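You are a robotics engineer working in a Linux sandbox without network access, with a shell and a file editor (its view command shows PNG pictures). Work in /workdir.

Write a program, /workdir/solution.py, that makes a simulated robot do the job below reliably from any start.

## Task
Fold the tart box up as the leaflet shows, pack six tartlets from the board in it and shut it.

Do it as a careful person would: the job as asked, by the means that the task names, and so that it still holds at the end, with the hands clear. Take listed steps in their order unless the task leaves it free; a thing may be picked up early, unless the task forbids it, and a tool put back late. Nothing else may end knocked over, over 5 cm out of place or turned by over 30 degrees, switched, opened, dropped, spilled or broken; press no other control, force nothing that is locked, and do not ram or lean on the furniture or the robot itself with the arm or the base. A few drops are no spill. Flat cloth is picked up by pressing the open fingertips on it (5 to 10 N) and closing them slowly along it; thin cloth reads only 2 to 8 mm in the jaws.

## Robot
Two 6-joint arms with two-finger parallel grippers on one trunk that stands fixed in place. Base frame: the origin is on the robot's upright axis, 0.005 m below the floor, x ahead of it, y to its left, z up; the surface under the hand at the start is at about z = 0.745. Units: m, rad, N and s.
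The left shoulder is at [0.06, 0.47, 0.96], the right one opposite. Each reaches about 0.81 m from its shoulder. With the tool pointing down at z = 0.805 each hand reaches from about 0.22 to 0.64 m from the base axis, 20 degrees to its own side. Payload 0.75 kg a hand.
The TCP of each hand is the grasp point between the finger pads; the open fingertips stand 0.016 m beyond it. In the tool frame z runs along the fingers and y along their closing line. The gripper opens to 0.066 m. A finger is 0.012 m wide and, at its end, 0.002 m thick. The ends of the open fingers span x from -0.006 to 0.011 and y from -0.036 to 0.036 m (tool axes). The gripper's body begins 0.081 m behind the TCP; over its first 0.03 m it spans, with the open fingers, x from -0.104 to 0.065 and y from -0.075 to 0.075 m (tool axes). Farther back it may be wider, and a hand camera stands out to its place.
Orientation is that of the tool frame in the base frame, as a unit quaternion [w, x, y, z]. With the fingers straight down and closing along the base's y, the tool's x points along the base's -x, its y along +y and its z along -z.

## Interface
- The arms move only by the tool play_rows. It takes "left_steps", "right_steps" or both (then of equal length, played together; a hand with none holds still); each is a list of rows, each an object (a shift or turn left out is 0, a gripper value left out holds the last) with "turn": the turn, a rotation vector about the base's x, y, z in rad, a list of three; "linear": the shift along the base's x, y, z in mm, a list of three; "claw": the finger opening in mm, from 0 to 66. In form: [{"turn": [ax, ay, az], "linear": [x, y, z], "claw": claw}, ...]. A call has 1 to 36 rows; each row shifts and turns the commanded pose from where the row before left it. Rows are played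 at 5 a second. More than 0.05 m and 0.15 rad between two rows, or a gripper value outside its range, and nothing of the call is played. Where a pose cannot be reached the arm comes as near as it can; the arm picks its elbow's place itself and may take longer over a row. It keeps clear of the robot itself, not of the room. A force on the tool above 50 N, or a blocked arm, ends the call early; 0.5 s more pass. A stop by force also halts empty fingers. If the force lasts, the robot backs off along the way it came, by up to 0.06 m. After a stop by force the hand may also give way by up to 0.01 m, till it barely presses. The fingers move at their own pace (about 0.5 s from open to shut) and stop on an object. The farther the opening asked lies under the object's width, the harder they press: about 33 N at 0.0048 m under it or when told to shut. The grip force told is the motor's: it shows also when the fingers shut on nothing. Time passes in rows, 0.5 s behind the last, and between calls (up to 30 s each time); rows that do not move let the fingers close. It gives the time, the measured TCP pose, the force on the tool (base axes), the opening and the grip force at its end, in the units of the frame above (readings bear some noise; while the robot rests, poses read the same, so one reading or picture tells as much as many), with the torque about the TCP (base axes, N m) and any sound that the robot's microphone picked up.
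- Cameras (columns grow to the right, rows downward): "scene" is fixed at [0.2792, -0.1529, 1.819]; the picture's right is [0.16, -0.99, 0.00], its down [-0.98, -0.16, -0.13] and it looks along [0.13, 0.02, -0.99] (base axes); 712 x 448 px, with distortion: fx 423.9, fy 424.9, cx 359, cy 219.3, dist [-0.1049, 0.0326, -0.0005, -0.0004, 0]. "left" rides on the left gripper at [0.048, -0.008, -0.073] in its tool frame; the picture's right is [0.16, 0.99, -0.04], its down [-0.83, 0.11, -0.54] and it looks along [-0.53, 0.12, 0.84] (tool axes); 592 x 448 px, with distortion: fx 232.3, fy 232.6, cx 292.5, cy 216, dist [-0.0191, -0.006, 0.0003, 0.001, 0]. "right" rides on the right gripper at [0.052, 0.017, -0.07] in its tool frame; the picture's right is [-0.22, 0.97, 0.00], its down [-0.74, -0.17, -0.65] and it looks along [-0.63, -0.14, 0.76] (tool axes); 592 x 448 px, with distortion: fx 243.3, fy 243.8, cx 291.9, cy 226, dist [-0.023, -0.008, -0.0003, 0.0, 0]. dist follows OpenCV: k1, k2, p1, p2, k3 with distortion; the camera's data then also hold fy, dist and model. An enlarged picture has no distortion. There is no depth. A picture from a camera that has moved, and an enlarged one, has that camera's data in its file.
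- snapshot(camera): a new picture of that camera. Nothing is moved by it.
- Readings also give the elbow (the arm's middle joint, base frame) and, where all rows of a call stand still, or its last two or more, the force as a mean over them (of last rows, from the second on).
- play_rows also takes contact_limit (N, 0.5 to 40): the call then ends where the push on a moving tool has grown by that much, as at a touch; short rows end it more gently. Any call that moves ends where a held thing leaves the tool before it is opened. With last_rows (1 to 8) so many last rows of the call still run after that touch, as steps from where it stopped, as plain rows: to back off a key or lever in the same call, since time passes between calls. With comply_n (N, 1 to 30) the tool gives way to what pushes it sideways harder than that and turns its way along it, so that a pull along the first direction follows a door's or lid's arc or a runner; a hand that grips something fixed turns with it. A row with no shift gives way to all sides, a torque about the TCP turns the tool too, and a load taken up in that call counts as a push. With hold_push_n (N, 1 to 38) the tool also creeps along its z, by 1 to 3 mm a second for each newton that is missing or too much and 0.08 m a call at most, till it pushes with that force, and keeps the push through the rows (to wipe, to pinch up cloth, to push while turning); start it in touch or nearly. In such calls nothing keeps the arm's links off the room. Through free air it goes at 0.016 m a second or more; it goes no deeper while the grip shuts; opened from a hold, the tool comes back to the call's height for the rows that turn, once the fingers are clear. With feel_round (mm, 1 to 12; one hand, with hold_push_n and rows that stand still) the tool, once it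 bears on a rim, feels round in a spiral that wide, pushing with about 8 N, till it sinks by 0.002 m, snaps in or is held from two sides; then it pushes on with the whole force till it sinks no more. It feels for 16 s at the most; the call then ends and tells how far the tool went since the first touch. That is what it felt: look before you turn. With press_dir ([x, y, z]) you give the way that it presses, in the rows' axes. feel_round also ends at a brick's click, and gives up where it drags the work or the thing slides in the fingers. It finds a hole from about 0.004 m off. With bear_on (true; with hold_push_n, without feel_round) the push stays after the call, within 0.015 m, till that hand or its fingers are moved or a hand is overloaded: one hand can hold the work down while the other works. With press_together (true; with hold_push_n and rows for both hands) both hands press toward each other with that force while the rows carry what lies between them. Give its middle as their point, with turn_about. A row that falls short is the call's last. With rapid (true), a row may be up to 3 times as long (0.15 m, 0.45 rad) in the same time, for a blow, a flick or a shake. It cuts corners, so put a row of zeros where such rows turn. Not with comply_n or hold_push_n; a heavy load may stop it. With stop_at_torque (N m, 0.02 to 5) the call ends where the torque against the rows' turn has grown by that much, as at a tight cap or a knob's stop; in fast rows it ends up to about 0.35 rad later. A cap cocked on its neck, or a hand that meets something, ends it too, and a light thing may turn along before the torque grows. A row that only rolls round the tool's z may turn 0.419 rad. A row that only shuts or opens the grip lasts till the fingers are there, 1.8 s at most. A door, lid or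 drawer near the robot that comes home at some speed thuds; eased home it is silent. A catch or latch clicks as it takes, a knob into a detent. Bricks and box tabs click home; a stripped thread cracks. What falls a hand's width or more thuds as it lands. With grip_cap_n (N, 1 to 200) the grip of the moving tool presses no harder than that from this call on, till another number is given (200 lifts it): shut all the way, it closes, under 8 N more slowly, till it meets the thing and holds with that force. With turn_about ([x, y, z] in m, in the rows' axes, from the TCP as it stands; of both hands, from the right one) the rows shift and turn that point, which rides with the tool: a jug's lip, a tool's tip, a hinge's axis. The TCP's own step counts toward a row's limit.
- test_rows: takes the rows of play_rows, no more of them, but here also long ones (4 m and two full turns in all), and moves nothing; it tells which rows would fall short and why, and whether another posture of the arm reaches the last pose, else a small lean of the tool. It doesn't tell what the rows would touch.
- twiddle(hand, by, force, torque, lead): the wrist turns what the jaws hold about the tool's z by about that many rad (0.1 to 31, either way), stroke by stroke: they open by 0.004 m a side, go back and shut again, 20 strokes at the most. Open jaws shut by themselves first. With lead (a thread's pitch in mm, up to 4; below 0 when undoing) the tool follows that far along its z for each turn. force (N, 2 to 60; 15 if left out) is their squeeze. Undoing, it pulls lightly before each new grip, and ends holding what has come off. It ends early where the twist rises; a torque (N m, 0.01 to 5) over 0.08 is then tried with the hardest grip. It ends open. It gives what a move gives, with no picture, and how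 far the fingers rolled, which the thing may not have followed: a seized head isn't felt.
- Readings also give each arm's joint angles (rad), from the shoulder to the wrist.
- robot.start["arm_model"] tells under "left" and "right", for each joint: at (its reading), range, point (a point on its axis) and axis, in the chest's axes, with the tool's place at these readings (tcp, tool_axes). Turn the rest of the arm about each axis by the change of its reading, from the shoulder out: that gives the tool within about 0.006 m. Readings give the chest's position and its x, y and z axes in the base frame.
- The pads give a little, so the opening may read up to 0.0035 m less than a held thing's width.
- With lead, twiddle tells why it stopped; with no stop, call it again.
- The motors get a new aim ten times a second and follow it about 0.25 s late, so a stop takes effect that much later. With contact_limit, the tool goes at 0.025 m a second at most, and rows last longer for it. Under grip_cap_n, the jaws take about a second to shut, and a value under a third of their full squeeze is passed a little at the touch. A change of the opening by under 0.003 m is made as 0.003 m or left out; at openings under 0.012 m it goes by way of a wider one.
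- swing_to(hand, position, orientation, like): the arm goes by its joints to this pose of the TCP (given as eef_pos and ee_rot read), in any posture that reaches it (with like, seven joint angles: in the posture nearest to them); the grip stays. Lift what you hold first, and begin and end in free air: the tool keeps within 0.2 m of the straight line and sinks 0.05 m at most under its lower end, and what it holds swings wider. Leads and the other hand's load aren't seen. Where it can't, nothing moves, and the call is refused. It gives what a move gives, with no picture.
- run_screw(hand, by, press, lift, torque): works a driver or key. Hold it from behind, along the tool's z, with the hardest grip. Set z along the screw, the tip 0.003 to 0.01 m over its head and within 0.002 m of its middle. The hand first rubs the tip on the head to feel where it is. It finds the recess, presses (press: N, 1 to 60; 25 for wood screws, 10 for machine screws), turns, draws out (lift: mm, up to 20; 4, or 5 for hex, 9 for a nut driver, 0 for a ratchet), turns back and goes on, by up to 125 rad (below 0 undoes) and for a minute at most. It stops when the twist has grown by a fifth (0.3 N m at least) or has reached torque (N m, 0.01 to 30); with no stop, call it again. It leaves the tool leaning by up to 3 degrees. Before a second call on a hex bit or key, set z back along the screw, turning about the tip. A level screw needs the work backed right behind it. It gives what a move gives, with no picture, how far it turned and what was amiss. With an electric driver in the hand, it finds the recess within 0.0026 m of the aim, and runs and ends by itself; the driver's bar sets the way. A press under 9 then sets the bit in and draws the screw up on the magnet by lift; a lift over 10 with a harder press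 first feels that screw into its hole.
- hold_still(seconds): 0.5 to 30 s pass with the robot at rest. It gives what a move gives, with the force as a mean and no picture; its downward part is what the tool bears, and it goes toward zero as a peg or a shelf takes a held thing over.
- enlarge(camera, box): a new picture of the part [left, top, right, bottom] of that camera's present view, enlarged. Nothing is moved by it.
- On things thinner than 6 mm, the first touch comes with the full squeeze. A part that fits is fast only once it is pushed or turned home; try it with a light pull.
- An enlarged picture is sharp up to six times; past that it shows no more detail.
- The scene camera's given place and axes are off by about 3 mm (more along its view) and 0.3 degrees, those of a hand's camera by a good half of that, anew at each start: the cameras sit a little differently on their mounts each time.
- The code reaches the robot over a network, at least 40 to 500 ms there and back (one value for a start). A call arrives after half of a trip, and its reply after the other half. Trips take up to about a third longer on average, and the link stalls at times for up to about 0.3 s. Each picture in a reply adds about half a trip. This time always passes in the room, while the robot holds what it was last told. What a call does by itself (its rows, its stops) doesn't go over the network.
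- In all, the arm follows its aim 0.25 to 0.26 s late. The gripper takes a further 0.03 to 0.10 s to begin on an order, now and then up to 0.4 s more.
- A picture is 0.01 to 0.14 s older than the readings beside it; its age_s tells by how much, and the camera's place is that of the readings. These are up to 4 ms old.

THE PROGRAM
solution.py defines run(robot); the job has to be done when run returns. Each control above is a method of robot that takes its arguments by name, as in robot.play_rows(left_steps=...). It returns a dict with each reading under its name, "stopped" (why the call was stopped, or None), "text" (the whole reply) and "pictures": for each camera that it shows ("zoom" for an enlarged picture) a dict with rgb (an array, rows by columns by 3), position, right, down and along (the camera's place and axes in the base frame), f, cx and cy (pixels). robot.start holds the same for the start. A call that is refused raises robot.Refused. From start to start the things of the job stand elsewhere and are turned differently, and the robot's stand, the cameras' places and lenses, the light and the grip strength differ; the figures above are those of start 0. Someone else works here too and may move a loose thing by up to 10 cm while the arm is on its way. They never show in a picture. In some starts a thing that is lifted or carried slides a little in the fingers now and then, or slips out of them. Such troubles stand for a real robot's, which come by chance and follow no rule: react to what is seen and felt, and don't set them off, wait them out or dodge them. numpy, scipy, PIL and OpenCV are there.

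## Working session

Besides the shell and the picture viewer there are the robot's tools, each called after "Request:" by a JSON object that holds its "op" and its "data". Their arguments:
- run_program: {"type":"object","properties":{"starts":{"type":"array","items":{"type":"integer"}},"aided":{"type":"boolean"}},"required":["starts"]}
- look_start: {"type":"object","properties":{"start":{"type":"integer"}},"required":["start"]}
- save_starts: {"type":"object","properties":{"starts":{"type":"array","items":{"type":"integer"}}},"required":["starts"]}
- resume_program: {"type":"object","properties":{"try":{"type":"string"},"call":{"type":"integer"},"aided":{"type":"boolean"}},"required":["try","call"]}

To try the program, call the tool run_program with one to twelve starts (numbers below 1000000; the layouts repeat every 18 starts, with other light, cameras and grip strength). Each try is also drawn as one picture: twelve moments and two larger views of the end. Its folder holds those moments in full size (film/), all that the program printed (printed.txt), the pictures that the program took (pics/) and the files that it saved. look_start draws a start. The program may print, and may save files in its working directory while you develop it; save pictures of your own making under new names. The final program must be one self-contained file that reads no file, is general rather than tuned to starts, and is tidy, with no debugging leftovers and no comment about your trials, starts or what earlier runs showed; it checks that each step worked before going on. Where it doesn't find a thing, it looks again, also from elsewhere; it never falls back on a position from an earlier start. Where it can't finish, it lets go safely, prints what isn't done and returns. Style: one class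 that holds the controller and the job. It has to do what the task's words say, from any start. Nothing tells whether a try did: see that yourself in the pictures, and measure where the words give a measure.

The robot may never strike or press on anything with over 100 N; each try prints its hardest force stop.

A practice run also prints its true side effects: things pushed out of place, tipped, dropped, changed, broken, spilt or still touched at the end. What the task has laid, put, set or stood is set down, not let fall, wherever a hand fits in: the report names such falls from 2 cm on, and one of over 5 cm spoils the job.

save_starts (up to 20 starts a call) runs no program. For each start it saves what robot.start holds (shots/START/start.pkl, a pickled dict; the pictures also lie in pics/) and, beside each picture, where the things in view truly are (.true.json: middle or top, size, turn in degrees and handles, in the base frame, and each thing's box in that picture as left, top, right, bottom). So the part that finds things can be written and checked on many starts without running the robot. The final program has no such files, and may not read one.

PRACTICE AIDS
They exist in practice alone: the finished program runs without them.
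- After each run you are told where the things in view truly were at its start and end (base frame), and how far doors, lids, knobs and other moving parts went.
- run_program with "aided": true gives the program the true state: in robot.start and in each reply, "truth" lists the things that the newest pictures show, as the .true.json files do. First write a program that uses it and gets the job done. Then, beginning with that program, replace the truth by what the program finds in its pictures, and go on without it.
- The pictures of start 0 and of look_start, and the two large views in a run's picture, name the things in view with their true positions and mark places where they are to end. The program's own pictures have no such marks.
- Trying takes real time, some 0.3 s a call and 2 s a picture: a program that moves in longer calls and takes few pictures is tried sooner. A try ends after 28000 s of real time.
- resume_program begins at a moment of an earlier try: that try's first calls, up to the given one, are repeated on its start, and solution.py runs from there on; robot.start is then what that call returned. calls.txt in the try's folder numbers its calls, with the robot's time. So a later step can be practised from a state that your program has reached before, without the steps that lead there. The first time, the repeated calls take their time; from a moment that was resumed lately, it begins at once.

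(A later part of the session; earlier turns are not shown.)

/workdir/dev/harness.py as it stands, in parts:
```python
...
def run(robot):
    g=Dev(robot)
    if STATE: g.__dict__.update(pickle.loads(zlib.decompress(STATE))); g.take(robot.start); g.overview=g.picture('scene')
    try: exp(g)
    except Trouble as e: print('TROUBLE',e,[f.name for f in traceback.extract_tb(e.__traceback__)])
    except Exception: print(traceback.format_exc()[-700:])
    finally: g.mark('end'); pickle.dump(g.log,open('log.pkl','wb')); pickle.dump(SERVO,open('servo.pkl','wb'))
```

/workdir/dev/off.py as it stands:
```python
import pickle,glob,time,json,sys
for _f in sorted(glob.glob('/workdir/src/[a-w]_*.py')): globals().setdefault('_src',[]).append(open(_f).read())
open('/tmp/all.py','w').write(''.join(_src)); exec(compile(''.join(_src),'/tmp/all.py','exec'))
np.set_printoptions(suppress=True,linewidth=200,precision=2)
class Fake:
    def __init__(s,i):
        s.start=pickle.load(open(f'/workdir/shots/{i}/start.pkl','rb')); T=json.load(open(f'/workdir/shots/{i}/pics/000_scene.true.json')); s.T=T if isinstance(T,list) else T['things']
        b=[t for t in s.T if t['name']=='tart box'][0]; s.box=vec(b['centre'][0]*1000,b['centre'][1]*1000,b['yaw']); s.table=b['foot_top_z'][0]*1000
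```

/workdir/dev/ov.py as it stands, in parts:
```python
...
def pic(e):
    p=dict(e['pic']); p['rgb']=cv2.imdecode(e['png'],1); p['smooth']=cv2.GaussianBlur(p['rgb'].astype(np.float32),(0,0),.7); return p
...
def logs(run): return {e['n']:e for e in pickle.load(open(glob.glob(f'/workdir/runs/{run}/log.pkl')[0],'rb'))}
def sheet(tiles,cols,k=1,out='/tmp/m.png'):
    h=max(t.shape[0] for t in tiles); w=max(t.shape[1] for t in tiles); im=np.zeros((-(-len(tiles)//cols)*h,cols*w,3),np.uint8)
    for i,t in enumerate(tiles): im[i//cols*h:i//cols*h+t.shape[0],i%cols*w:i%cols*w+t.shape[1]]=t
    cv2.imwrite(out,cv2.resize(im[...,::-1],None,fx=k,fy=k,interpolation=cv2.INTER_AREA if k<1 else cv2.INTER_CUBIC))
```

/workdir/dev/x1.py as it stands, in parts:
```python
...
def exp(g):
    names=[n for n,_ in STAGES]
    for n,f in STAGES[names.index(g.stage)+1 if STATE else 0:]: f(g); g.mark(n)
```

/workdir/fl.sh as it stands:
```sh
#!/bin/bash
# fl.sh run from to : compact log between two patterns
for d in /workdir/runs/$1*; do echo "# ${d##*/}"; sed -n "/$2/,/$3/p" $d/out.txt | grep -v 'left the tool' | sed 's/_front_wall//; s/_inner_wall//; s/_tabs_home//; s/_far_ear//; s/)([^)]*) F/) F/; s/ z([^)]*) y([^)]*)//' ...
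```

Request:
{"op": "run_program", "data": {"starts": [36,38,39,41,42,43,44,45,47,48,49,51], "aided": true}}

```text
start 36: the program ran to its end; ended at 478 s after 159 calls; force stops 0; side effects: none; picture: runs/105_start36/film.png
truly, at the start (base frame, m): tart box middle [0.489, 0.026, 0.746], turned 1.0 degrees; tartlet middle [0.425, -0.313, 0.768], turned 105.0 degrees; tart box inside top [0.489, 0.028, 0.748], turned 1.0 degrees; tartlet middle [0.349, -0.245, 0.768], turned 62.0 degrees; tartlet middle [0.51, -0.229, 0.768], turned 155.0 degrees; tartlet middle [0.356, -0.321, 0.768], turned 125.0 degrees; tartlet middle [0.518, -0.314, 0.768], turned 135.0 degrees; tartlet middle [0.426, -0.248, 0.768], turned 60.0 degrees; tart box left side middle [0.369, 0.024, 0.746], turned to 0.0 degrees (shut 90.0, open 0.0); tart box left back ear middle [0.366, 0.133, 0.746], turned to 0.0 degrees (shut 90.0, open 0.0); tart box left front ear middle [0.372, -0.089, 0.746], turned to -0.0 degrees (shut 90.0, open 0.0); board middle [0.438, -0.294, 0.751], turned 87.0 degrees; tart box back wall middle [0.486, 0.137, 0.746], turned to -0.0 degrees (shut 90.0, open 0.0); tart box front wall middle [0.491, -0.084, 0.746], turned to -0.0 degrees (shut 90.0, open 0.0); tart box left lid wing middle [0.374, 0.242, 0.746], turned to 0.0 degrees (shut 90.0, open 0.0); tart box wall top middle [0.492, -0.111, 0.746], turned to -0.0 degrees (shut 90.0, open 0.0)
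truly, at the end (base frame, m): tart box middle [0.434, 0.207, 0.746], turned -20.0 degrees; tartlet middle [0.425, -0.313, 0.768], turned 105.0 degrees; tart box inside top [0.435, 0.208, 0.748], turned -20.0 degrees; tartlet middle [0.349, -0.245, 0.768], turned 62.0 degrees; tartlet middle [0.51, -0.229, 0.768], turned 155.0 degrees; tartlet middle [0.356, -0.321, 0.768], turned 125.0 degrees; tartlet middle [0.518, -0.314, 0.768], turned 135.0 degrees; tartlet middle [0.426, -0.248, 0.768], turned 60.0 degrees; tart box left lid wing middle [0.405, 0.45, 0.746], turned to 0.0 degrees (shut 90.0, open 0.0); board middle [0.438, -0.294, 0.751], turned 87.0 degrees; tart box left back ear middle [0.374, 0.345, 0.769], turned to -1.1 degrees (shut 90.0, open 0.0); tart box lid flap middle [0.541, 0.504, 0.746], turned to 0.0 degrees (shut 90.0, open 0.0); tart box lid middle [0.507, 0.409, 0.746], turned to 0.0 degrees (shut 90.0, open 0.0)
truly, parts that move: tart box left side turns from 90 (shut) to 0 (open) degrees: 0 at the start, 0 to 114.8 on the way, 73.3 at the end; tart box left back ear turns from 90 (shut) to 0 (open) degrees: 0 at the start, -1.1 to 0 on the way, -1.1 at the end; tart box left front ear turns from 90 (shut) to 0 (open) degrees: -0 at the start, -1.1 to 152.3 on the way, 81.2 at the end; tart box back wall turns from 90 (shut) to 0 (open) degrees: -0 at the start, -0.1 to 0.3 on the way, 0 at the end; tart box front wall turns from 90 (shut) to 0 (open) degrees: -0 at the start, -0 to 0.9 on the way, 0 at the end; tart box left lid wing turns from 90 (shut) to 0 (open) degrees: 0 at the start, 0 to 0 on the way, 0 at the end; tart box wall top turns from 90 (shut) to 0 (open) degrees: -0 at the start, -0.1 to -0 on the way, -0 at the end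; tart box lid turns from 90 (shut) to 0 (open) degrees: 0 at the start, -0.3 to 0.1 on the way, 0 at the end

start 38: the program ran to its end; ended at 809 s after 274 calls; force stops 0; side effects: none; picture: runs/105_start38/film.png
truly, at the start (base frame, m): tart box middle [0.428, 0.078, 0.745], turned -5.0 degrees; tartlet middle [0.351, -0.295, 0.766], turned 111.0 degrees; tart box inside top [0.428, 0.08, 0.747], turned -5.0 degrees; tartlet middle [0.441, -0.307, 0.766], turned 89.0 degrees; tartlet middle [0.535, -0.261, 0.766], turned 10.0 degrees; tartlet middle [0.457, -0.24, 0.766], turned 149.0 degrees; tartlet middle [0.39, -0.235, 0.766], turned -42.0 degrees; tartlet middle [0.519, -0.362, 0.766], turned 107.0 degrees; tart box left front ear middle [0.298, -0.022, 0.745], turned to -0.0 degrees (shut 90.0, open 0.0); tart box left side middle [0.308, 0.09, 0.745], turned to 0.0 degrees (shut 90.0, open 0.0); tart box front wall middle [0.417, -0.031, 0.745], turned to -0.0 degrees (shut 90.0, open 0.0); tart box wall top middle [0.415, -0.058, 0.745], turned to -0.0 degrees (shut 90.0, open 0.0); tart box inner wall middle [0.412, -0.084, 0.745], turned to 0.0 degrees (shut 90.0, open 0.0); tart box left back ear middle [0.318, 0.199, 0.745], turned to 0.0 degrees (shut 90.0, open 0.0); board middle [0.453, -0.285, 0.75], turned -110.0 degrees; tart box right front ear middle [0.537, -0.045, 0.745], turned to -0.0 degrees (shut 90.0, open 0.0)
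truly, at the end (base frame, m): tart box middle [0.394, 0.198, 0.745], turned -1.0 degrees; tartlet middle [0.351, -0.295, 0.766], turned 111.0 degrees; tart box inside top [0.394, 0.2, 0.747], turned -1.0 degrees; tartlet middle [0.441, -0.307, 0.766], turned 89.0 degrees; tartlet middle [0.535, -0.261, 0.766], turned 10.0 degrees; tartlet middle [0.457, -0.24, 0.766], turned 149.0 degrees; tartlet middle [0.39, -0.235, 0.766], turned -42.0 degrees; tartlet middle [0.519, -0.362, 0.766], turned 107.0 degrees; tart box lid flap middle [0.4, 0.514, 0.745], turned to 0.1 degrees (shut 90.0, open 0.0); tart box left lid wing middle [0.288, 0.418, 0.745], turned to 0.1 degrees (shut 90.0, open 0.0); tart box lid middle [0.398, 0.413, 0.745], turned to 0.0 degrees (shut 90.0, open 0.0); board middle [0.453, -0.285, 0.75], turned -110.0 degrees; tart box right lid wing middle [0.508, 0.414, 0.745], turned to 0.2 degrees (shut 90.0, open 0.0)
truly, parts that move: tart box left front ear turns from 90 (shut) to 0 (open) degrees: -0 at the start, -1.1 to 144.4 on the way, 89.6 at the end; tart box left side turns from 90 (shut) to 0 (open) degrees: 0 at the start, 0 to 125.2 on the way, 89.4 at the end; tart box front wall turns from 90 (shut) to 0 (open) degrees: -0 at the start, -1.3 to 89.9 on the way, 89.4 at the end; tart box wall top turns from 90 (shut) to 0 (open) degrees: -0 at the start, -0.1 to 98.5 on the way, 93.1 at the end; tart box inner wall turns from 90 (shut) to 0 (open) degrees: 0 at the start, 0 to 108.9 on the way, 86 at the end; tart box left back ear turns from 90 (shut) to 0 (open) degrees: 0 at the start, -1.1 to 92.6 on the way, 92.6 at the end; tart box right front ear turns from 90 (shut) to 0 (open) degrees: -0 at the start, -6.3 to 149.7 on the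 way, 89.6 at the end; tart box lid flap turns from 90 (shut) to 0 (open) degrees: 0 at the start, 0 to 0.1 on the way, 0.1 at the end

start 39: the program ran to its end; ended at 1188 s after 488 calls; force stops 0; side effects: none; picture: runs/105_start39/film.png
truly, at the start (base frame, m): tart box middle [0.477, 0.078, 0.749], turned -29.0 degrees; tartlet middle [0.32, -0.295, 0.77], turned -119.0 degrees; tart box inside top [0.477, 0.08, 0.751], turned -29.0 degrees; tartlet middle [0.516, -0.2, 0.77], turned 80.0 degrees; tartlet middle [0.324, -0.182, 0.77], turned -155.0 degrees; tartlet middle [0.397, -0.282, 0.77], turned 29.0 degrees; tartlet middle [0.413, -0.222, 0.77], turned -170.0 degrees; tartlet middle [0.501, -0.28, 0.77], turned 15.0 degrees; board middle [0.411, -0.25, 0.754], turned 87.0 degrees; tart box left front ear middle [0.317, 0.04, 0.749], turned to -0.0 degrees (shut 90.0, open 0.0); tart box inner wall middle [0.396, -0.064, 0.749], turned to 0.0 degrees (shut 90.0, open 0.0); tart box wall top middle [0.409, -0.041, 0.749], turned to -0.0 degrees (shut 90.0, open 0.0); tart box front wall middle [0.422, -0.018, 0.749], turned to -0.0 degrees (shut 90.0, open 0.0); tart box left side middle [0.372, 0.138, 0.749], turned to 0.0 degrees (shut 90.0, open 0.0); tart box right front ear middle [0.526, -0.078, 0.749], turned to -0.0 degrees (shut 90.0, open 0.0); tart box left back ear middle [0.426, 0.233, 0.749], turned to 0.0 degrees (shut 90.0, open 0.0)
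truly, at the end (base frame, m): tart box middle [0.374, -0.051, 0.749], turned -3.0 degrees; tart box inside top [0.374, -0.049, 0.751], turned -3.0 degrees; board middle [0.411, -0.25, 0.754], turned 87.0 degrees; tart box wall top middle [0.369, -0.134, 0.797], turned to 80.8 degrees (shut 90.0, open 0.0)
truly, parts that move: tart box left front ear turns from 90 (shut) to 0 (open) degrees: -0 at the start, -1.1 to 152.1 on the way, 89.6 at the end; tart box inner wall turns from 90 (shut) to 0 (open) degrees: 0 at the start, 0 to 109.1 on the way, 98.2 at the end; tart box wall top turns from 90 (shut) to 0 (open) degrees: -0 at the start, -0.1 to 97.5 on the way, 80.8 at the end; tart box front wall turns from 90 (shut) to 0 (open) degrees: -0 at the start, -1.4 to 90.3 on the way, 89.5 at the end; tart box left side turns from 90 (shut) to 0 (open) degrees: 0 at the start, 0 to 113.6 on the way, 89.6 at the end; tart box right front ear turns from 90 (shut) to 0 (open) degrees: -0 at the start, -1.1 to 152.9 on the way, 89.6 at the end; tart box left back ear turns from 90 (shut) to 0 (open) degrees: 0 at the start, -1.2 to 91 on the way, 90.7 at the end; tart box left lid wing turns from 90 (shut) to 0 (open) degrees: 0 at the start, 0 to 172 on the way, 93.6 at the end

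start 41: the program ran to its end; ended at 1113 s after 458 calls; force stops 0; side effects: none; picture: runs/105_start41/film.png
truly, at the start (base frame, m): tart box middle [0.286, 0.109, 0.734], turned -36.0 degrees; tartlet middle [0.385, -0.242, 0.755], turned 152.0 degrees; tart box inside top [0.287, 0.111, 0.736], turned -36.0 degrees; tartlet middle [0.428, -0.147, 0.755], turned -44.0 degrees; tartlet middle [0.32, -0.139, 0.755], turned -173.0 degrees; tartlet middle [0.399, -0.319, 0.755], turned 9.0 degrees; tartlet middle [0.307, -0.242, 0.755], turned 176.0 degrees; tartlet middle [0.319, -0.306, 0.755], turned 71.0 degrees; tart box right front ear middle [0.316, -0.052, 0.734], turned to -0.0 degrees (shut 90.0, open 0.0); tart box front wall middle [0.221, 0.02, 0.734], turned to -0.0 degrees (shut 90.0, open 0.0); tart box wall top middle [0.205, -0.001, 0.734], turned to -0.0 degrees (shut 90.0, open 0.0); tart box inner wall middle [0.189, -0.023, 0.734], turned to 0.0 degrees (shut 90.0, open 0.0); tart box right side middle [0.383, 0.039, 0.734], turned to 0.0 degrees (shut 90.0, open 0.0); tart box left side middle [0.188, 0.18, 0.734], turned to 0.0 degrees (shut 90.0, open 0.0); tart box right back ear middle [0.447, 0.127, 0.734], turned to 0.0 degrees (shut 90.0, open 0.0); tart box back wall middle [0.351, 0.198, 0.734], turned to -0.0 degrees (shut 90.0, open 0.0)
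truly, at the end (base frame, m): tart box middle [0.367, -0.009, 0.734], turned -3.0 degrees; tart box inside top [0.367, -0.007, 0.736], turned -3.0 degrees; board middle [0.358, -0.232, 0.739], turned -8.0 degrees
truly, parts that move: tart box right front ear turns from 90 (shut) to 0 (open) degrees: -0 at the start, -1.1 to 151.9 on the way, 89.6 at the end; tart box front wall turns from 90 (shut) to 0 (open) degrees: -0 at the start, -0.7 to 90.5 on the way, 89.4 at the end; tart box wall top turns from 90 (shut) to 0 (open) degrees: -0 at the start, -0.1 to 97.4 on the way, 82.7 at the end; tart box inner wall turns from 90 (shut) to 0 (open) degrees: 0 at the start, 0 to 109.2 on the way, 96.4 at the end; tart box right side turns from 90 (shut) to 0 (open) degrees: 0 at the start, 0 to 113.5 on the way, 90.4 at the end; tart box left side turns from 90 (shut) to 0 (open) degrees: 0 at the start, 0 to 130.4 on the way, 89.3 at the end; tart box right back ear turns from 90 (shut) to 0 (open) degrees: 0 at the start, -1.2 to 90 on the way, 89.5 at the end; tart box back wall turns from 90 (shut) to 0 (open) degrees: -0 at the start, -1.9 to 90.5 on the way, 88.8 at the end

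start 42: the program ran to its end; ended at 1285 s after 482 calls; force stops 0; side effects: none; picture: runs/105_start42/film.png
truly, at the start (base frame, m): tart box middle [0.462, 0.301, 0.735], turned -6.0 degrees; tartlet middle [0.402, -0.023, 0.757], turned 88.0 degrees; tart box inside top [0.462, 0.302, 0.737], turned -6.0 degrees; tartlet middle [0.363, -0.078, 0.757], turned 148.0 degrees; tartlet middle [0.385, -0.172, 0.757], turned -105.0 degrees; tartlet middle [0.499, -0.056, 0.757], turned 116.0 degrees; tartlet middle [0.438, -0.12, 0.757], turned 15.0 degrees; tartlet middle [0.33, -0.142, 0.757], turned 54.0 degrees; board middle [0.396, -0.104, 0.74], turned 142.0 degrees; tart box back wall middle [0.473, 0.411, 0.735], turned to -0.0 degrees (shut 90.0, open 0.0); tart box right side middle [0.582, 0.289, 0.735], turned to 0.0 degrees (shut 90.0, open 0.0); tart box front wall middle [0.451, 0.191, 0.735], turned to -0.0 degrees (shut 90.0, open 0.0); tart box left side middle [0.342, 0.312, 0.735], turned to 0.0 degrees (shut 90.0, open 0.0); tart box right back ear middle [0.592, 0.398, 0.735], turned to 0.0 degrees (shut 90.0, open 0.0); tart box wall top middle [0.449, 0.164, 0.735], turned to -0.0 degrees (shut 90.0, open 0.0); box leaflet middle [0.725, 0.271, 0.866], turned -97.0 degrees
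truly, at the end (base frame, m): tart box middle [0.35, 0.123, 0.735], turned 7.0 degrees; tartlet middle [0.352, 0.094, 0.748], turned -4.0 degrees; tart box inside top [0.349, 0.125, 0.737], turned 7.0 degrees; tartlet middle [0.34, 0.16, 0.748], turned 58.0 degrees; tartlet middle [0.298, 0.084, 0.748], turned -102.0 degrees; tartlet middle [0.291, 0.152, 0.748], turned -104.0 degrees
truly, parts that move: tart box back wall turns from 90 (shut) to 0 (open) degrees: -0 at the start, -1.6 to 90.6 on the way, 90.6 at the end; tart box right side turns from 90 (shut) to 0 (open) degrees: 0 at the start, 0 to 113.8 on the way, 89.2 at the end; tart box front wall turns from 90 (shut) to 0 (open) degrees: -0 at the start, -0.5 to 90.5 on the way, 89.4 at the end; tart box left side turns from 90 (shut) to 0 (open) degrees: 0 at the start, 0 to 110.4 on the way, 89.1 at the end; tart box right back ear turns from 90 (shut) to 0 (open) degrees: 0 at the start, -1.1 to 90.9 on the way, 90.5 at the end; tart box wall top turns from 90 (shut) to 0 (open) degrees: -0 at the start, -0.1 to 97.9 on the way, 87.9 at the end; tart box left lid wing turns from 90 (shut) to 0 (open) degrees: 0 at the start, 0 to 172 on the way, 95.1 at the end; tart box lid flap turns from 90 (shut) to 0 (open) degrees: 0 at the start, 0 to 120.4 on the way, 87.1 at the end

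start 43: the program ran to its end; ended at 1053 s after 414 calls; force stops 0; side effects: none; picture: runs/105_start43/film.png
truly, at the start (base frame, m): tart box middle [0.356, 0.135, 0.743], turned 5.0 degrees; tartlet middle [0.381, -0.291, 0.764], turned -103.0 degrees; tart box inside top [0.356, 0.137, 0.744], turned 5.0 degrees; tartlet middle [0.534, -0.231, 0.764], turned -83.0 degrees; tartlet middle [0.431, -0.163, 0.764], turned -135.0 degrees; tartlet middle [0.375, -0.195, 0.764], turned -61.0 degrees; tartlet middle [0.47, -0.267, 0.764], turned 67.0 degrees; tartlet middle [0.526, -0.128, 0.764], turned 96.0 degrees; tart box front wall middle [0.365, 0.025, 0.743], turned to -0.0 degrees (shut 90.0, open 0.0); tart box wall top middle [0.367, -0.001, 0.743], turned to -0.0 degrees (shut 90.0, open 0.0); tart box left side middle [0.236, 0.126, 0.743], turned to 0.0 degrees (shut 90.0, open 0.0); tart box inner wall middle [0.369, -0.028, 0.743], turned to 0.0 degrees (shut 90.0, open 0.0); tart box left front ear middle [0.246, 0.014, 0.743], turned to -0.0 degrees (shut 90.0, open 0.0); tart box right side middle [0.476, 0.145, 0.743], turned to 0.0 degrees (shut 90.0, open 0.0); tart box right front ear middle [0.485, 0.033, 0.743], turned to -0.0 degrees (shut 90.0, open 0.0); tart box back wall middle [0.347, 0.245, 0.743], turned to -0.0 degrees (shut 90.0, open 0.0)
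truly, at the end (base frame, m): tart box middle [0.384, 0.226, 0.743], turned 1.0 degrees; tartlet middle [0.381, -0.291, 0.764], turned -103.0 degrees; tart box inside top [0.384, 0.228, 0.745], turned 1.0 degrees; tartlet middle [0.534, -0.231, 0.764], turned -83.0 degrees; tartlet middle [0.431, -0.163, 0.764], turned -135.0 degrees; tartlet middle [0.375, -0.195, 0.764], turned -61.0 degrees; tartlet middle [0.47, -0.267, 0.764], turned 67.0 degrees; tartlet middle [0.526, -0.128, 0.764], turned 96.0 degrees; tart box lid flap middle [0.377, 0.528, 0.761], turned to 72.1 degrees (shut 90.0, open 0.0); tart box left lid wing middle [0.288, 0.442, 0.761], turned to 93.6 degrees (shut 90.0, open 0.0); tart box lid middle [0.379, 0.441, 0.743], turned to 0.0 degrees (shut 90.0, open 0.0); tart box right lid wing middle [0.47, 0.446, 0.761], turned to 94.0 degrees (shut 90.0, open 0.0); tart box left back ear middle [0.311, 0.307, 0.767], turned to 90.6 degrees (shut 90.0, open 0.0); tart box back wall middle [0.381, 0.336, 0.743], turned to -0.0 degrees (shut 90.0, open 0.0); board middle [0.457, -0.204, 0.747], turned -71.0 degrees
truly, parts that move: tart box front wall turns from 90 (shut) to 0 (open) degrees: -0 at the start, -2.7 to 90.3 on the way, 89.4 at the end; tart box wall top turns from 90 (shut) to 0 (open) degrees: -0 at the start, -0.2 to 97.2 on the way, 87.2 at the end; tart box left side turns from 90 (shut) to 0 (open) degrees: 0 at the start, 0 to 112.1 on the way, 89.2 at the end; tart box inner wall turns from 90 (shut) to 0 (open) degrees: 0 at the start, 0 to 109.7 on the way, 91.9 at the end; tart box left front ear turns from 90 (shut) to 0 (open) degrees: -0 at the start, -1.1 to 153.5 on the way, 89.6 at the end; tart box right side turns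 from 90 (shut) to 0 (open) degrees: 0 at the start, 0 to 113.8 on the way, 89 at the end; tart box right front ear turns from 90 (shut) to 0 (open) degrees: -0 at the start, -1.1 to 143.8 on the way, 89.6 at the end; tart box back wall turns from 90 (shut) to 0 (open) degrees: -0 at the start, -0.1 to 0.3 on the way, -0 at the end

start 44: the program ran to its end; ended at 1197 s after 460 calls; force stops 0; side effects: none; picture: runs/105_start44/film.png
truly, at the start (base frame, m): tart box middle [0.432, 0.131, 0.743], turned -31.0 degrees; tartlet middle [0.398, -0.192, 0.764], turned -142.0 degrees; tart box inside top [0.433, 0.133, 0.745], turned -31.0 degrees; tartlet middle [0.302, -0.162, 0.764], turned -137.0 degrees; tartlet middle [0.36, -0.121, 0.764], turned 39.0 degrees; tartlet middle [0.413, -0.266, 0.764], turned 39.0 degrees; tartlet middle [0.333, -0.33, 0.764], turned -170.0 degrees; tartlet middle [0.29, -0.223, 0.764], turned -8.0 degrees; tart box wall top middle [0.362, 0.014, 0.743], turned to -0.0 degrees (shut 90.0, open 0.0); tart box front wall middle [0.376, 0.037, 0.743], turned to -0.0 degrees (shut 90.0, open 0.0); board middle [0.354, -0.221, 0.748], turned -161.0 degrees; tart box inner wall middle [0.348, -0.009, 0.743], turned to 0.0 degrees (shut 90.0, open 0.0); tart box left front ear middle [0.271, 0.096, 0.743], turned to -0.0 degrees (shut 90.0, open 0.0); tart box right front ear middle [0.478, -0.027, 0.743], turned to -0.0 degrees (shut 90.0, open 0.0); tart box left side middle [0.329, 0.193, 0.743], turned to 0.0 degrees (shut 90.0, open 0.0); tart box right side middle [0.535, 0.07, 0.743], turned to 0.0 degrees (shut 90.0, open 0.0)
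truly, at the end (base frame, m): tart box middle [0.384, 0.004, 0.743], turned -3.0 degrees; board middle [0.349, -0.231, 0.748], turned -161.0 degrees
truly, parts that move: tart box wall top turns from 90 (shut) to 0 (open) degrees: -0 at the start, -0.2 to 97.8 on the way, 80.3 at the end; tart box front wall turns from 90 (shut) to 0 (open) degrees: -0 at the start, -2.1 to 90.6 on the way, 89.5 at the end; tart box inner wall turns from 90 (shut) to 0 (open) degrees: 0 at the start, 0 to 109.6 on the way, 98.7 at the end; tart box left front ear turns from 90 (shut) to 0 (open) degrees: -0 at the start, -1.1 to 151.8 on the way, 89.6 at the end; tart box right front ear turns from 90 (shut) to 0 (open) degrees: -0 at the start, -1.1 to 151 on the way, 89.6 at the end; tart box left side turns from 90 (shut) to 0 (open) degrees: 0 at the start, 0 to 114.6 on the way, 89.1 at the end; tart box right side turns from 90 (shut) to 0 (open) degrees: 0 at the start, 0 to 117.6 on the way, 89.5 at the end; tart box left lid wing turns from 90 (shut) to 0 (open) degrees: 0 at the start, 0 to 172 on the way, 95.1 at the end

start 45: the program ran to its end; ended at 1476 s after 651 calls; force stops 0; side effects: tartlet was dropped, not set down; tartlet was let fall 6 cm into its place; picture: runs/105_start45/film.png
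truly, at the start (base frame, m): tart box middle [0.326, 0.29, 0.748], turned 47.0 degrees; tartlet middle [0.468, -0.172, 0.77], turned -65.0 degrees; tart box inside top [0.325, 0.291, 0.75], turned 47.0 degrees; tartlet middle [0.392, -0.136, 0.77], turned -102.0 degrees; tartlet middle [0.35, 0.015, 0.77], turned 51.0 degrees; tartlet middle [0.444, 0.023, 0.77], turned 145.0 degrees; tartlet middle [0.36, -0.053, 0.77], turned -118.0 degrees; tartlet middle [0.455, -0.051, 0.77], turned -67.0 degrees; tart box front wall middle [0.407, 0.214, 0.748], turned to -0.0 degrees (shut 90.0, open 0.0); tart box wall top middle [0.427, 0.196, 0.748], turned to -0.0 degrees (shut 90.0, open 0.0); tart box inner wall middle [0.446, 0.178, 0.748], turned to 0.0 degrees (shut 90.0, open 0.0); tart box left front ear middle [0.327, 0.125, 0.748], turned to -0.0 degrees (shut 90.0, open 0.0); tart box left side middle [0.245, 0.201, 0.748], turned to 0.0 degrees (shut 90.0, open 0.0); tart box right front ear middle [0.49, 0.301, 0.748], turned to -0.0 degrees (shut 90.0, open 0.0); tart box right side middle [0.408, 0.378, 0.748], turned to 0.0 degrees (shut 90.0, open 0.0); board middle [0.42, -0.068, 0.753], turned -177.0 degrees
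truly, at the end (base frame, m): tart box middle [0.387, 0.153, 0.748], turned -3.0 degrees; tart box inside top [0.387, 0.155, 0.75], turned -3.0 degrees; tartlet middle [0.386, 0.19, 0.761], turned 82.0 degrees; tartlet middle [0.437, 0.121, 0.761], turned -122.0 degrees; tartlet middle [0.444, 0.186, 0.761], turned -25.0 degrees; tartlet middle [0.327, 0.128, 0.761], turned -38.0 degrees; tartlet middle [0.334, 0.19, 0.761], turned -67.0 degrees
truly, parts that move: tart box front wall turns from 90 (shut) to 0 (open) degrees: -0 at the start, -0.7 to 90.6 on the way, 89.4 at the end; tart box wall top turns from 90 (shut) to 0 (open) degrees: -0 at the start, -0 to 98.2 on the way, 90.3 at the end; tart box inner wall turns from 90 (shut) to 0 (open) degrees: 0 at the start, 0 to 109.6 on the way, 88.8 at the end; tart box left front ear turns from 90 (shut) to 0 (open) degrees: -0 at the start, -1.1 to 145.8 on the way, 89.6 at the end; tart box left side turns from 90 (shut) to 0 (open) degrees: 0 at the start, 0 to 111.3 on the way, 89.3 at the end; tart box right front ear turns from 90 (shut) to 0 (open) degrees: -0 at the start, -1 to 153.1 on the way, 89.6 at the end; tart box right side turns from 90 (shut) to 0 (open) degrees: 0 at the start, 0 to 114 on the way, 90.3 at the end; tart box right lid wing turns from 90 (shut) to 0 (open) degrees: 0 at the start, 0 to 172 on the way, 96 at the end

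start 47: the program ran to its end; ended at 1392 s after 586 calls; force stops 0; side effects: none; picture: runs/105_start47/film.png
truly, at the start (base frame, m): tart box middle [0.281, 0.369, 0.748], turned 6.0 degrees; tartlet middle [0.422, 0.06, 0.77], turned 175.0 degrees; tart box inside top [0.281, 0.371, 0.75], turned 6.0 degrees; tartlet middle [0.357, 0.06, 0.77], turned -124.0 degrees; tartlet middle [0.434, -0.024, 0.77], turned -164.0 degrees; tartlet middle [0.526, -0.032, 0.77], turned 154.0 degrees; tartlet middle [0.492, 0.055, 0.77], turned -32.0 degrees; tartlet middle [0.365, -0.023, 0.77], turned -73.0 degrees; board middle [0.432, 0.008, 0.753], turned -88.0 degrees; tart box right side middle [0.4, 0.381, 0.748], turned to 0.0 degrees (shut 90.0, open 0.0); tart box right front ear middle [0.411, 0.27, 0.748], turned to -0.0 degrees (shut 90.0, open 0.0); box leaflet middle [0.6, 0.385, 0.88], turned -87.0 degrees; tart box front wall middle [0.292, 0.26, 0.748], turned to -0.0 degrees (shut 90.0, open 0.0); tart box wall top middle [0.295, 0.233, 0.748], turned to -0.0 degrees (shut 90.0, open 0.0); tart box inner wall middle [0.297, 0.207, 0.748], turned to 0.0 degrees (shut 90.0, open 0.0); tart box right back ear middle [0.389, 0.491, 0.748], turned to 0.0 degrees (shut 90.0, open 0.0)
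truly, at the end (base frame, m): tart box middle [0.41, 0.18, 0.748], turned 1.0 degrees; tartlet middle [0.411, 0.15, 0.761], turned -71.0 degrees; tart box inside top [0.41, 0.182, 0.75], turned 1.0 degrees; tartlet middle [0.407, 0.215, 0.761], turned -77.0 degrees; tartlet middle [0.467, 0.15, 0.761], turned -122.0 degrees; tartlet middle [0.463, 0.217, 0.761], turned 15.0 degrees; tartlet middle [0.353, 0.146, 0.761], turned -155.0 degrees; tartlet middle [0.357, 0.214, 0.761], turned -167.0 degrees; tart box left lid wing middle [0.316, 0.253, 0.862], turned to 91.0 degrees (shut 90.0, open 0.0); tart box lid middle [0.407, 0.274, 0.864], turned to 53.4 degrees (shut 90.0, open 0.0); tart box lid flap middle [0.408, 0.238, 0.956], turned to 30.6 degrees (shut 90.0, open 0.0)
truly, parts that move: tart box right side turns from 90 (shut) to 0 (open) degrees: 0 at the start, 0 to 110.9 on the way, 89.4 at the end; tart box right front ear turns from 90 (shut) to 0 (open) degrees: -0 at the start, -1.1 to 142.3 on the way, 89.6 at the end; tart box front wall turns from 90 (shut) to 0 (open) degrees: -0 at the start, -0.8 to 90.7 on the way, 89.4 at the end; tart box wall top turns from 90 (shut) to 0 (open) degrees: -0 at the start, -0.1 to 98.3 on the way, 82 at the end; tart box inner wall turns from 90 (shut) to 0 (open) degrees: 0 at the start, -0.1 to 109.5 on the way, 97 at the end; tart box right back ear turns from 90 (shut) to 0 (open) degrees: 0 at the start, -1.1 to 90 on the way, 89.3 at the end; tart box lid flap turns from 90 (shut) to 0 (open) degrees: 0 at the start, 0 to 116.6 on the way, 30.6 at the end; tart box lid turns from 90 (shut) to 0 (open) degrees: 0 at the start, -1.1 to 87.9 on the way, 53.4 at the end

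start 48: the program ran to its end; ended at 1229 s after 472 calls; force stops 0; side effects: tartlet was let fall 5 cm into its place; picture: runs/105_start48/film.png
truly, at the start (base frame, m): tart box middle [0.401, 0.203, 0.748], turned 17.0 degrees; tartlet middle [0.444, -0.282, 0.769], turned -179.0 degrees; tart box inside top [0.4, 0.205, 0.75], turned 17.0 degrees; tartlet middle [0.501, -0.198, 0.769], turned -59.0 degrees; tartlet middle [0.411, -0.204, 0.769], turned -67.0 degrees; tartlet middle [0.58, -0.148, 0.769], turned 57.0 degrees; tartlet middle [0.498, -0.091, 0.769], turned -15.0 degrees; tartlet middle [0.424, -0.144, 0.769], turned 8.0 degrees; tart box left front ear middle [0.319, 0.06, 0.748], turned to -0.0 degrees (shut 90.0, open 0.0); tart box left side middle [0.286, 0.168, 0.748], turned to 0.0 degrees (shut 90.0, open 0.0); tart box front wall middle [0.433, 0.098, 0.748], turned to -0.0 degrees (shut 90.0, open 0.0); tart box wall top middle [0.441, 0.072, 0.748], turned to -0.0 degrees (shut 90.0, open 0.0); tart box inner wall middle [0.449, 0.047, 0.748], turned to 0.0 degrees (shut 90.0, open 0.0); tart box left back ear middle [0.254, 0.272, 0.748], turned to 0.0 degrees (shut 90.0, open 0.0); board middle [0.479, -0.18, 0.753], turned -45.0 degrees; tart box back wall middle [0.368, 0.308, 0.748], turned to -0.0 degrees (shut 90.0, open 0.0)
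truly, at the end (base frame, m): tart box middle [0.377, 0.025, 0.748], turned 4.0 degrees; tartlet middle [0.382, -0.004, 0.76], turned -62.0 degrees; tart box inside top [0.377, 0.027, 0.75], turned 4.0 degrees; tartlet middle [0.373, 0.058, 0.76], turned 8.0 degrees; tartlet middle [0.438, -0.001, 0.76], turned -40.0 degrees; tartlet middle [0.433, 0.062, 0.76], turned -39.0 degrees
truly, parts that move: tart box left front ear turns from 90 (shut) to 0 (open) degrees: -0 at the start, -5.4 to 153.2 on the way, 89.6 at the end; tart box left side turns from 90 (shut) to 0 (open) degrees: 0 at the start, 0 to 114 on the way, 89.4 at the end; tart box front wall turns from 90 (shut) to 0 (open) degrees: -0 at the start, -0.8 to 91.1 on the way, 89.4 at the end; tart box wall top turns from 90 (shut) to 0 (open) degrees: -0 at the start, -0.2 to 95.5 on the way, 92.7 at the end; tart box inner wall turns from 90 (shut) to 0 (open) degrees: 0 at the start, 0 to 110.1 on the way, 86.4 at the end; tart box left back ear turns from 90 (shut) to 0 (open) degrees: 0 at the start, -5.6 to 91.9 on the way, 91.9 at the end; tart box back wall turns from 90 (shut) to 0 (open) degrees: -0 at the start, -1.8 to 90.7 on the way, 90.6 at the end; tart box lid flap turns from 90 (shut) to 0 (open) degrees: 0 at the start, 0 to 124.9 on the way, 86.8 at the end

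start 49: the program ran to its end; ended at 1202 s after 508 calls; force stops 0; side effects: none; picture: runs/105_start49/film.png
truly, at the start (base frame, m): tart box middle [0.41, 0.185, 0.734], turned 2.0 degrees; tartlet middle [0.46, -0.077, 0.755], turned -155.0 degrees; tart box inside top [0.41, 0.186, 0.736], turned 2.0 degrees; tartlet middle [0.536, -0.173, 0.755], turned 121.0 degrees; tartlet middle [0.547, -0.06, 0.755], turned 45.0 degrees; tartlet middle [0.446, -0.147, 0.755], turned -62.0 degrees; tartlet middle [0.377, -0.162, 0.755], turned -76.0 degrees; tartlet middle [0.396, -0.04, 0.755], turned -115.0 degrees; tart box left side middle [0.29, 0.18, 0.734], turned to 0.0 degrees (shut 90.0, open 0.0); tart box left front ear middle [0.294, 0.068, 0.734], turned to -0.0 degrees (shut 90.0, open 0.0); tart box front wall middle [0.414, 0.075, 0.734], turned to -0.0 degrees (shut 90.0, open 0.0); tart box wall top middle [0.415, 0.048, 0.734], turned to -0.0 degrees (shut 90.0, open 0.0); tart box inner wall middle [0.416, 0.021, 0.734], turned to 0.0 degrees (shut 90.0, open 0.0); tart box left back ear middle [0.286, 0.29, 0.734], turned to 0.0 degrees (shut 90.0, open 0.0); tart box back wall middle [0.406, 0.295, 0.734], turned to -0.0 degrees (shut 90.0, open 0.0); tart box right side middle [0.53, 0.189, 0.734], turned to 0.0 degrees (shut 90.0, open 0.0)
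truly, at the end (base frame, m): tart box middle [0.388, 0.086, 0.734], turned -1.0 degrees; tartlet middle [0.389, 0.051, 0.746], turned -43.0 degrees; tart box inside top [0.388, 0.087, 0.736], turned -1.0 degrees; tartlet middle [0.384, 0.122, 0.746], turned -112.0 degrees; tartlet middle [0.338, 0.055, 0.746], turned 119.0 degrees; tartlet middle [0.329, 0.119, 0.746], turned -48.0 degrees
truly, parts that move: tart box left side turns from 90 (shut) to 0 (open) degrees: 0 at the start, 0 to 110.7 on the way, 89.7 at the end; tart box left front ear turns from 90 (shut) to 0 (open) degrees: -0 at the start, -4.4 to 152.8 on the way, 89.6 at the end; tart box front wall turns from 90 (shut) to 0 (open) degrees: -0 at the start, -2.9 to 90.6 on the way, 89.4 at the end; tart box wall top turns from 90 (shut) to 0 (open) degrees: -0 at the start, -0.7 to 97.2 on the way, 94.3 at the end; tart box inner wall turns from 90 (shut) to 0 (open) degrees: 0 at the start, -0.3 to 109.8 on the way, 84.9 at the end; tart box left back ear turns from 90 (shut) to 0 (open) degrees: 0 at the start, -4.6 to 90.7 on the way, 90.5 at the end; tart box back wall turns from 90 (shut) to 0 (open) degrees: -0 at the start, -1.7 to 90.6 on the way, 90.5 at the end; tart box right side turns from 90 (shut) to 0 (open) degrees: 0 at the start, 0 to 115 on the way, 91 at the end

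start 51: the program ran to its end; ended at 1253 s after 471 calls; force stops 1, the hardest at 50 N; side effects: none; picture: runs/105_start51/film.png
truly, at the start (base frame, m): tart box middle [0.407, 0.137, 0.733], turned -8.0 degrees; tartlet middle [0.531, -0.232, 0.755], turned -52.0 degrees; tart box inside top [0.408, 0.139, 0.735], turned -8.0 degrees; tartlet middle [0.598, -0.152, 0.755], turned 95.0 degrees; tartlet middle [0.498, -0.154, 0.755], turned -68.0 degrees; tartlet middle [0.621, -0.256, 0.755], turned 143.0 degrees; tartlet middle [0.533, -0.092, 0.755], turned 136.0 degrees; tartlet middle [0.664, -0.208, 0.755], turned -11.0 degrees; tart box left side middle [0.288, 0.154, 0.733], turned to 0.0 degrees (shut 90.0, open 0.0); tart box left front ear middle [0.273, 0.042, 0.733], turned to -0.0 degrees (shut 90.0, open 0.0); tart box front wall middle [0.392, 0.028, 0.733], turned to -0.0 degrees (shut 90.0, open 0.0); tart box wall top middle [0.389, 0.001, 0.733], turned to -0.0 degrees (shut 90.0, open 0.0); tart box inner wall middle [0.385, -0.025, 0.733], turned to 0.0 degrees (shut 90.0, open 0.0); tart box left back ear middle [0.303, 0.262, 0.733], turned to 0.0 degrees (shut 90.0, open 0.0); tart box back wall middle [0.422, 0.247, 0.733], turned to -0.0 degrees (shut 90.0, open 0.0); tart box right side middle [0.526, 0.121, 0.733], turned to 0.0 degrees (shut 90.0, open 0.0)
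truly, at the end (base frame, m): tart box middle [0.375, -0.032, 0.733], turned 1.0 degrees; tart box inside top [0.375, -0.03, 0.735], turned 1.0 degrees
truly, parts that move: tart box left side turns from 90 (shut) to 0 (open) degrees: 0 at the start, 0 to 127 on the way, 89.3 at the end; tart box left front ear turns from 90 (shut) to 0 (open) degrees: -0 at the start, -1.1 to 153.5 on the way, 89.6 at the end; tart box front wall turns from 90 (shut) to 0 (open) degrees: -0 at the start, -0.7 to 90.5 on the way, 89.4 at the end; tart box wall top turns from 90 (shut) to 0 (open) degrees: -0 at the start, -0.1 to 97.4 on the way, 81.3 at the end; tart box inner wall turns from 90 (shut) to 0 (open) degrees: 0 at the start, 0 to 108.9 on the way, 97.8 at the end; tart box left back ear turns from 90 (shut) to 0 (open) degrees: 0 at the start, -1.2 to 92.5 on the way, 90.5 at the end; tart box back wall turns from 90 (shut) to 0 (open) degrees: -0 at the start, -1.8 to 90.6 on the way, 86.9 at the end; tart box right side turns from 90 (shut) to 0 (open) degrees: 0 at the start, 0 to 112.8 on the way, 89.2 at the end
```

```bash
cd /workdir && cat > st.sh <<'E'
#!/bin/bash
# st.sh run : one-line status per start
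for d in /workdir/runs/$1*; do echo "${d##*_}: $(grep -h '^== mark' $d/out.txt | tail -2 | head -1 | cut -d' ' -f3-) | $(grep -h '^TROUBLE\|^Folding\|held up\|Error\|^REFUSED\|^Not done\|^Packing\|^Shutting' $d/out.txt | sed 's/ (the readings are from after the stop)//; s/; the commanded pose is now the measured one//; s/.run., .exp., //' | cut -c1-${2:-130} | uniq -c | tr -s ' ' | tr '\n' ';')"; done
E
chmod +x st.sh; ./st.sh 105
```

```text
start36: sides 98 t=287 |  4 Folding the right front ear: the left arm can't reach there; 1 TROUBLE the right front ear won't stay folded ['fold_front', 'insist'];
start38: be 213 t=656 |  1 TROUBLE the right lid wing won't stay folded ['fold_back', 'insist'];
start39: shut 488 t=1188 |  1 Folding the left lid wing: the left lid wing won't come up;
start41: shut 458 t=1113 | 
start42: shut 482 t=1284 |  1 Folding the left lid wing: the left lid wing won't come up;
start43: be 192 t=534 |  4 Folding the lid flap: the lid flap won't come up; 1 TROUBLE the lid flap won't stay folded ['fold_back', 'insist'];
start44: shut 460 t=1197 |  1 Folding the left lid wing: the left lid wing won't come up;
start45: shut 651 t=1475 | 
start47: packed 492 t=1171 |  1 TROUBLE the lid won't stay shut ['shut_lid'];
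start48: shut 472 t=1228 | 
start49: shut 508 t=1201 | 
start51: shut 471 t=1252 |  1 Folding the left lid wing: stopped in row 10 (left hand): the force on the tool passed its limit at 50 N;
```

```bash
cd /workdir && ./fl.sh 105_start36 'mark sides' 'mark end' | head -14; ./fl.sh 105_start38 'mark be' 'mark end'; ./fl.sh 105_start43 'mark be' 'mark end' | head -40; for s in 39 42 44; do ./fl.sh 105_start$s 'goal left lid' 'mark flat' | tr '\n' '|'; echo; done
```

```text
# 105_start36
== mark sides 98 t=287
goal left front ear [456. 164. -10.] [87.1]
103 look (1 1 -0)  305/27 
111 look (-3 -1 1) lfe~82 295/24 lfe=81
edge left front ear 84.0 0.08
goal right front ear [436. 200. -20.] [99.1]
116 look (-2 -2 -0)  276/54 
plan 20023 43
Folding the right front ear: the left arm can't reach there
119 let_go: L(-342.2 366.5 282.6) F(0 0 -4) g66.0/0 box=(1 2 -0)
121 let_go: R(-78.6 -188.1 41.7) F(1 9 -4) g24.2/0 box=(3 2 1)
124 look (2 2 0) rfe~-1 280/58 box=0
edge right front ear -2.0 0.01
# 105_start38
== mark be 213 t=656
216 look (-2 -0 -0) rlw~27 315/258 box=(3 1 0)
227 look (1 -1 -0) rlw~31 353/206 box=(2 1 0)
237 look (1 0 0) rlw~29 274/40 box=0
edge right lid wing 109.0 0.0
240 look (-1 -0 -0) rlw~30 345/196 box=(2 1 0)
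250 look (1 0 0) rlw~28 271/43 box=0
edge right lid wing 40.0 0.0
253 look (-1 -0 -0) rlw~30 346/211 box=(2 1 0)
262 look (1 0 0) rlw~29 275/38 box=(2 1 -0)
edge right lid wing 39.0 0.0
265 look (-1 -0 -0) rlw~31 351/202 box=(3 1 0)
274 look (1 0 0) rlw~28 271/42 box=(2 0 0)
edge right lid wing 42.0 0.0
TROUBLE the right lid wing won't stay folded ['run', 'exp', 'fold_back', 'insist']
== mark end 274 t=809
# 105_start43
== mark be 192 t=534
195 look (1 0 0) rlw~-1 586/107 
207 look (2 -0 -0) rlw~72 587/101 rlw=67
216 look (-1 -0 -0) rlw~98 356/18 rlw=94
edge right lid wing 95.0 0.18
219 look (0 0 0) llw~1 686/110 
231 look (-1 0 0) llw~71 652/141 llw=66
239 look (-0 0 -0) llw~117 381/37 llw=94
edge left lid wing 96.0 0.2
242 look (0 0 0) lf~-1 516/49 
254 look (0 1 -0) lf~-8 465/116 lf=72
264 look (0 0 0) lf~-8 447/121 
273 look (0 1 0) lf~-8 447/122 
Folding the lid flap: the lid flap won't come up
280 let_go: L(3.3 304.9 112.6) F(0 -1 -4) g65.9/0 box=(1 4 0)
282 let_go: R(-115.6 -733.0 289.3) F(-0 1 -4) g65.9/0 
285 look (1 4 0) lf~-8 359/59 box=0
288 look (-0 0 -0) lf~-8 452/114 
297 look (-1 2 0) lf~-8 457/119 
306 look (-1 -1 0) lf~-8 448/123 
315 look (-0 1 0) lf~-8 453/121 
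Folding the lid flap: the lid flap won't come up
322 let_go: L(7.2 305.0 114.1) F(-0 -1 -3) g65.9/0 box=(2 0 -0)
324 let_go: R(-121.0 -739.2 285.7) F(-1 -0 -2) g65.9/0 
327 look (0 1 0) lf~-8 357/61 box=0
330 look (-0 -0 -0) lf~-8 452/116 
339 look (0 2 0) lf~-8 457/115 
348 look (0 2 0) lf~-8 448/123 
357 look (0 0 0) lf~-8 448/121 
Folding the lid flap: the lid flap won't come up
364 let_go: L(5.0 306.9 114.9) F(-0 -0 -3) g65.9/0 
366 let_go: R(-126.7 -739.9 285.8) F(-1 1 -3) g65.9/0 
369 look (-0 0 0) lf~-8 360/57 
372 look (0 -0 0) lf~-8 450/118 
382 look (-1 -0 0) lf~-8 446/120 
391 look (-0 0 0) lf~-8 456/118 
401 look (-1 -0 0) lf~-8 450/120 
Folding the lid flap: the lid flap won't come up
409 let_go: L(6.6 305.8 115.0) F(0 0 -4) g65.9/0 
# 105_start39|goal left lid wing [380.  204.   -2.5] [262.4]|220 look (-2 -0 -0)  269/82 |223 look (-1 -0 0) llw~0 577/171 |232 look (6 -2 -1) llw~-0 575/177 llw=19 rbe=89|241 look (2 -0 -0) llw~0 602/155 llw=35|250 look (-1 -0 -0) llw~1 609/154 llw=42|Folding the left lid wing: the left lid wing won't come up|257 let_go: L(-96.7 228.7 110.4) F(-0 2 -4) g65.9/0 llw=45|259 let_go: R(-85.5 -731.9 292.1) F(-1 -1 -3) g65.9/0 |262 look (0 -0 -0) llw~1 307/65 |edge left lid wing 45.0 0.09|265 look (-1 -0 0) llw~45 613/150 |273 look (2 1 0) llw~70 313/50 llw=71|edge left lid wing 72.0 0.16|276 look (-1 -0 0) llw~70 614/140 |284 look (3 -0 -0) llw~106 362/48 llw=94|edge left lid wing 96.0 0.19|287 look (-0 0 0) lf~0 382/46 |299 look (3 -11 1) lf~43 386/46 lf=39|308 look (0 -1 -0) lf~59 386/45 lf=55|== mark flat 308 t=843|
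# 105_start42|
# 105_start44|
```

```bash
cd /workdir && python3 - <<'E'
exec(open('dev/ov.py').read())
t=[]
for r,n in (('105_start38',216),('105_start43',254),('105_start39',241)):
    L=logs(r); t+=[pic(L[n-1])['rgb'],pic(L[n])['rgb']]
sheet(t,2,0.9)
E
```

```text
(no output)
```

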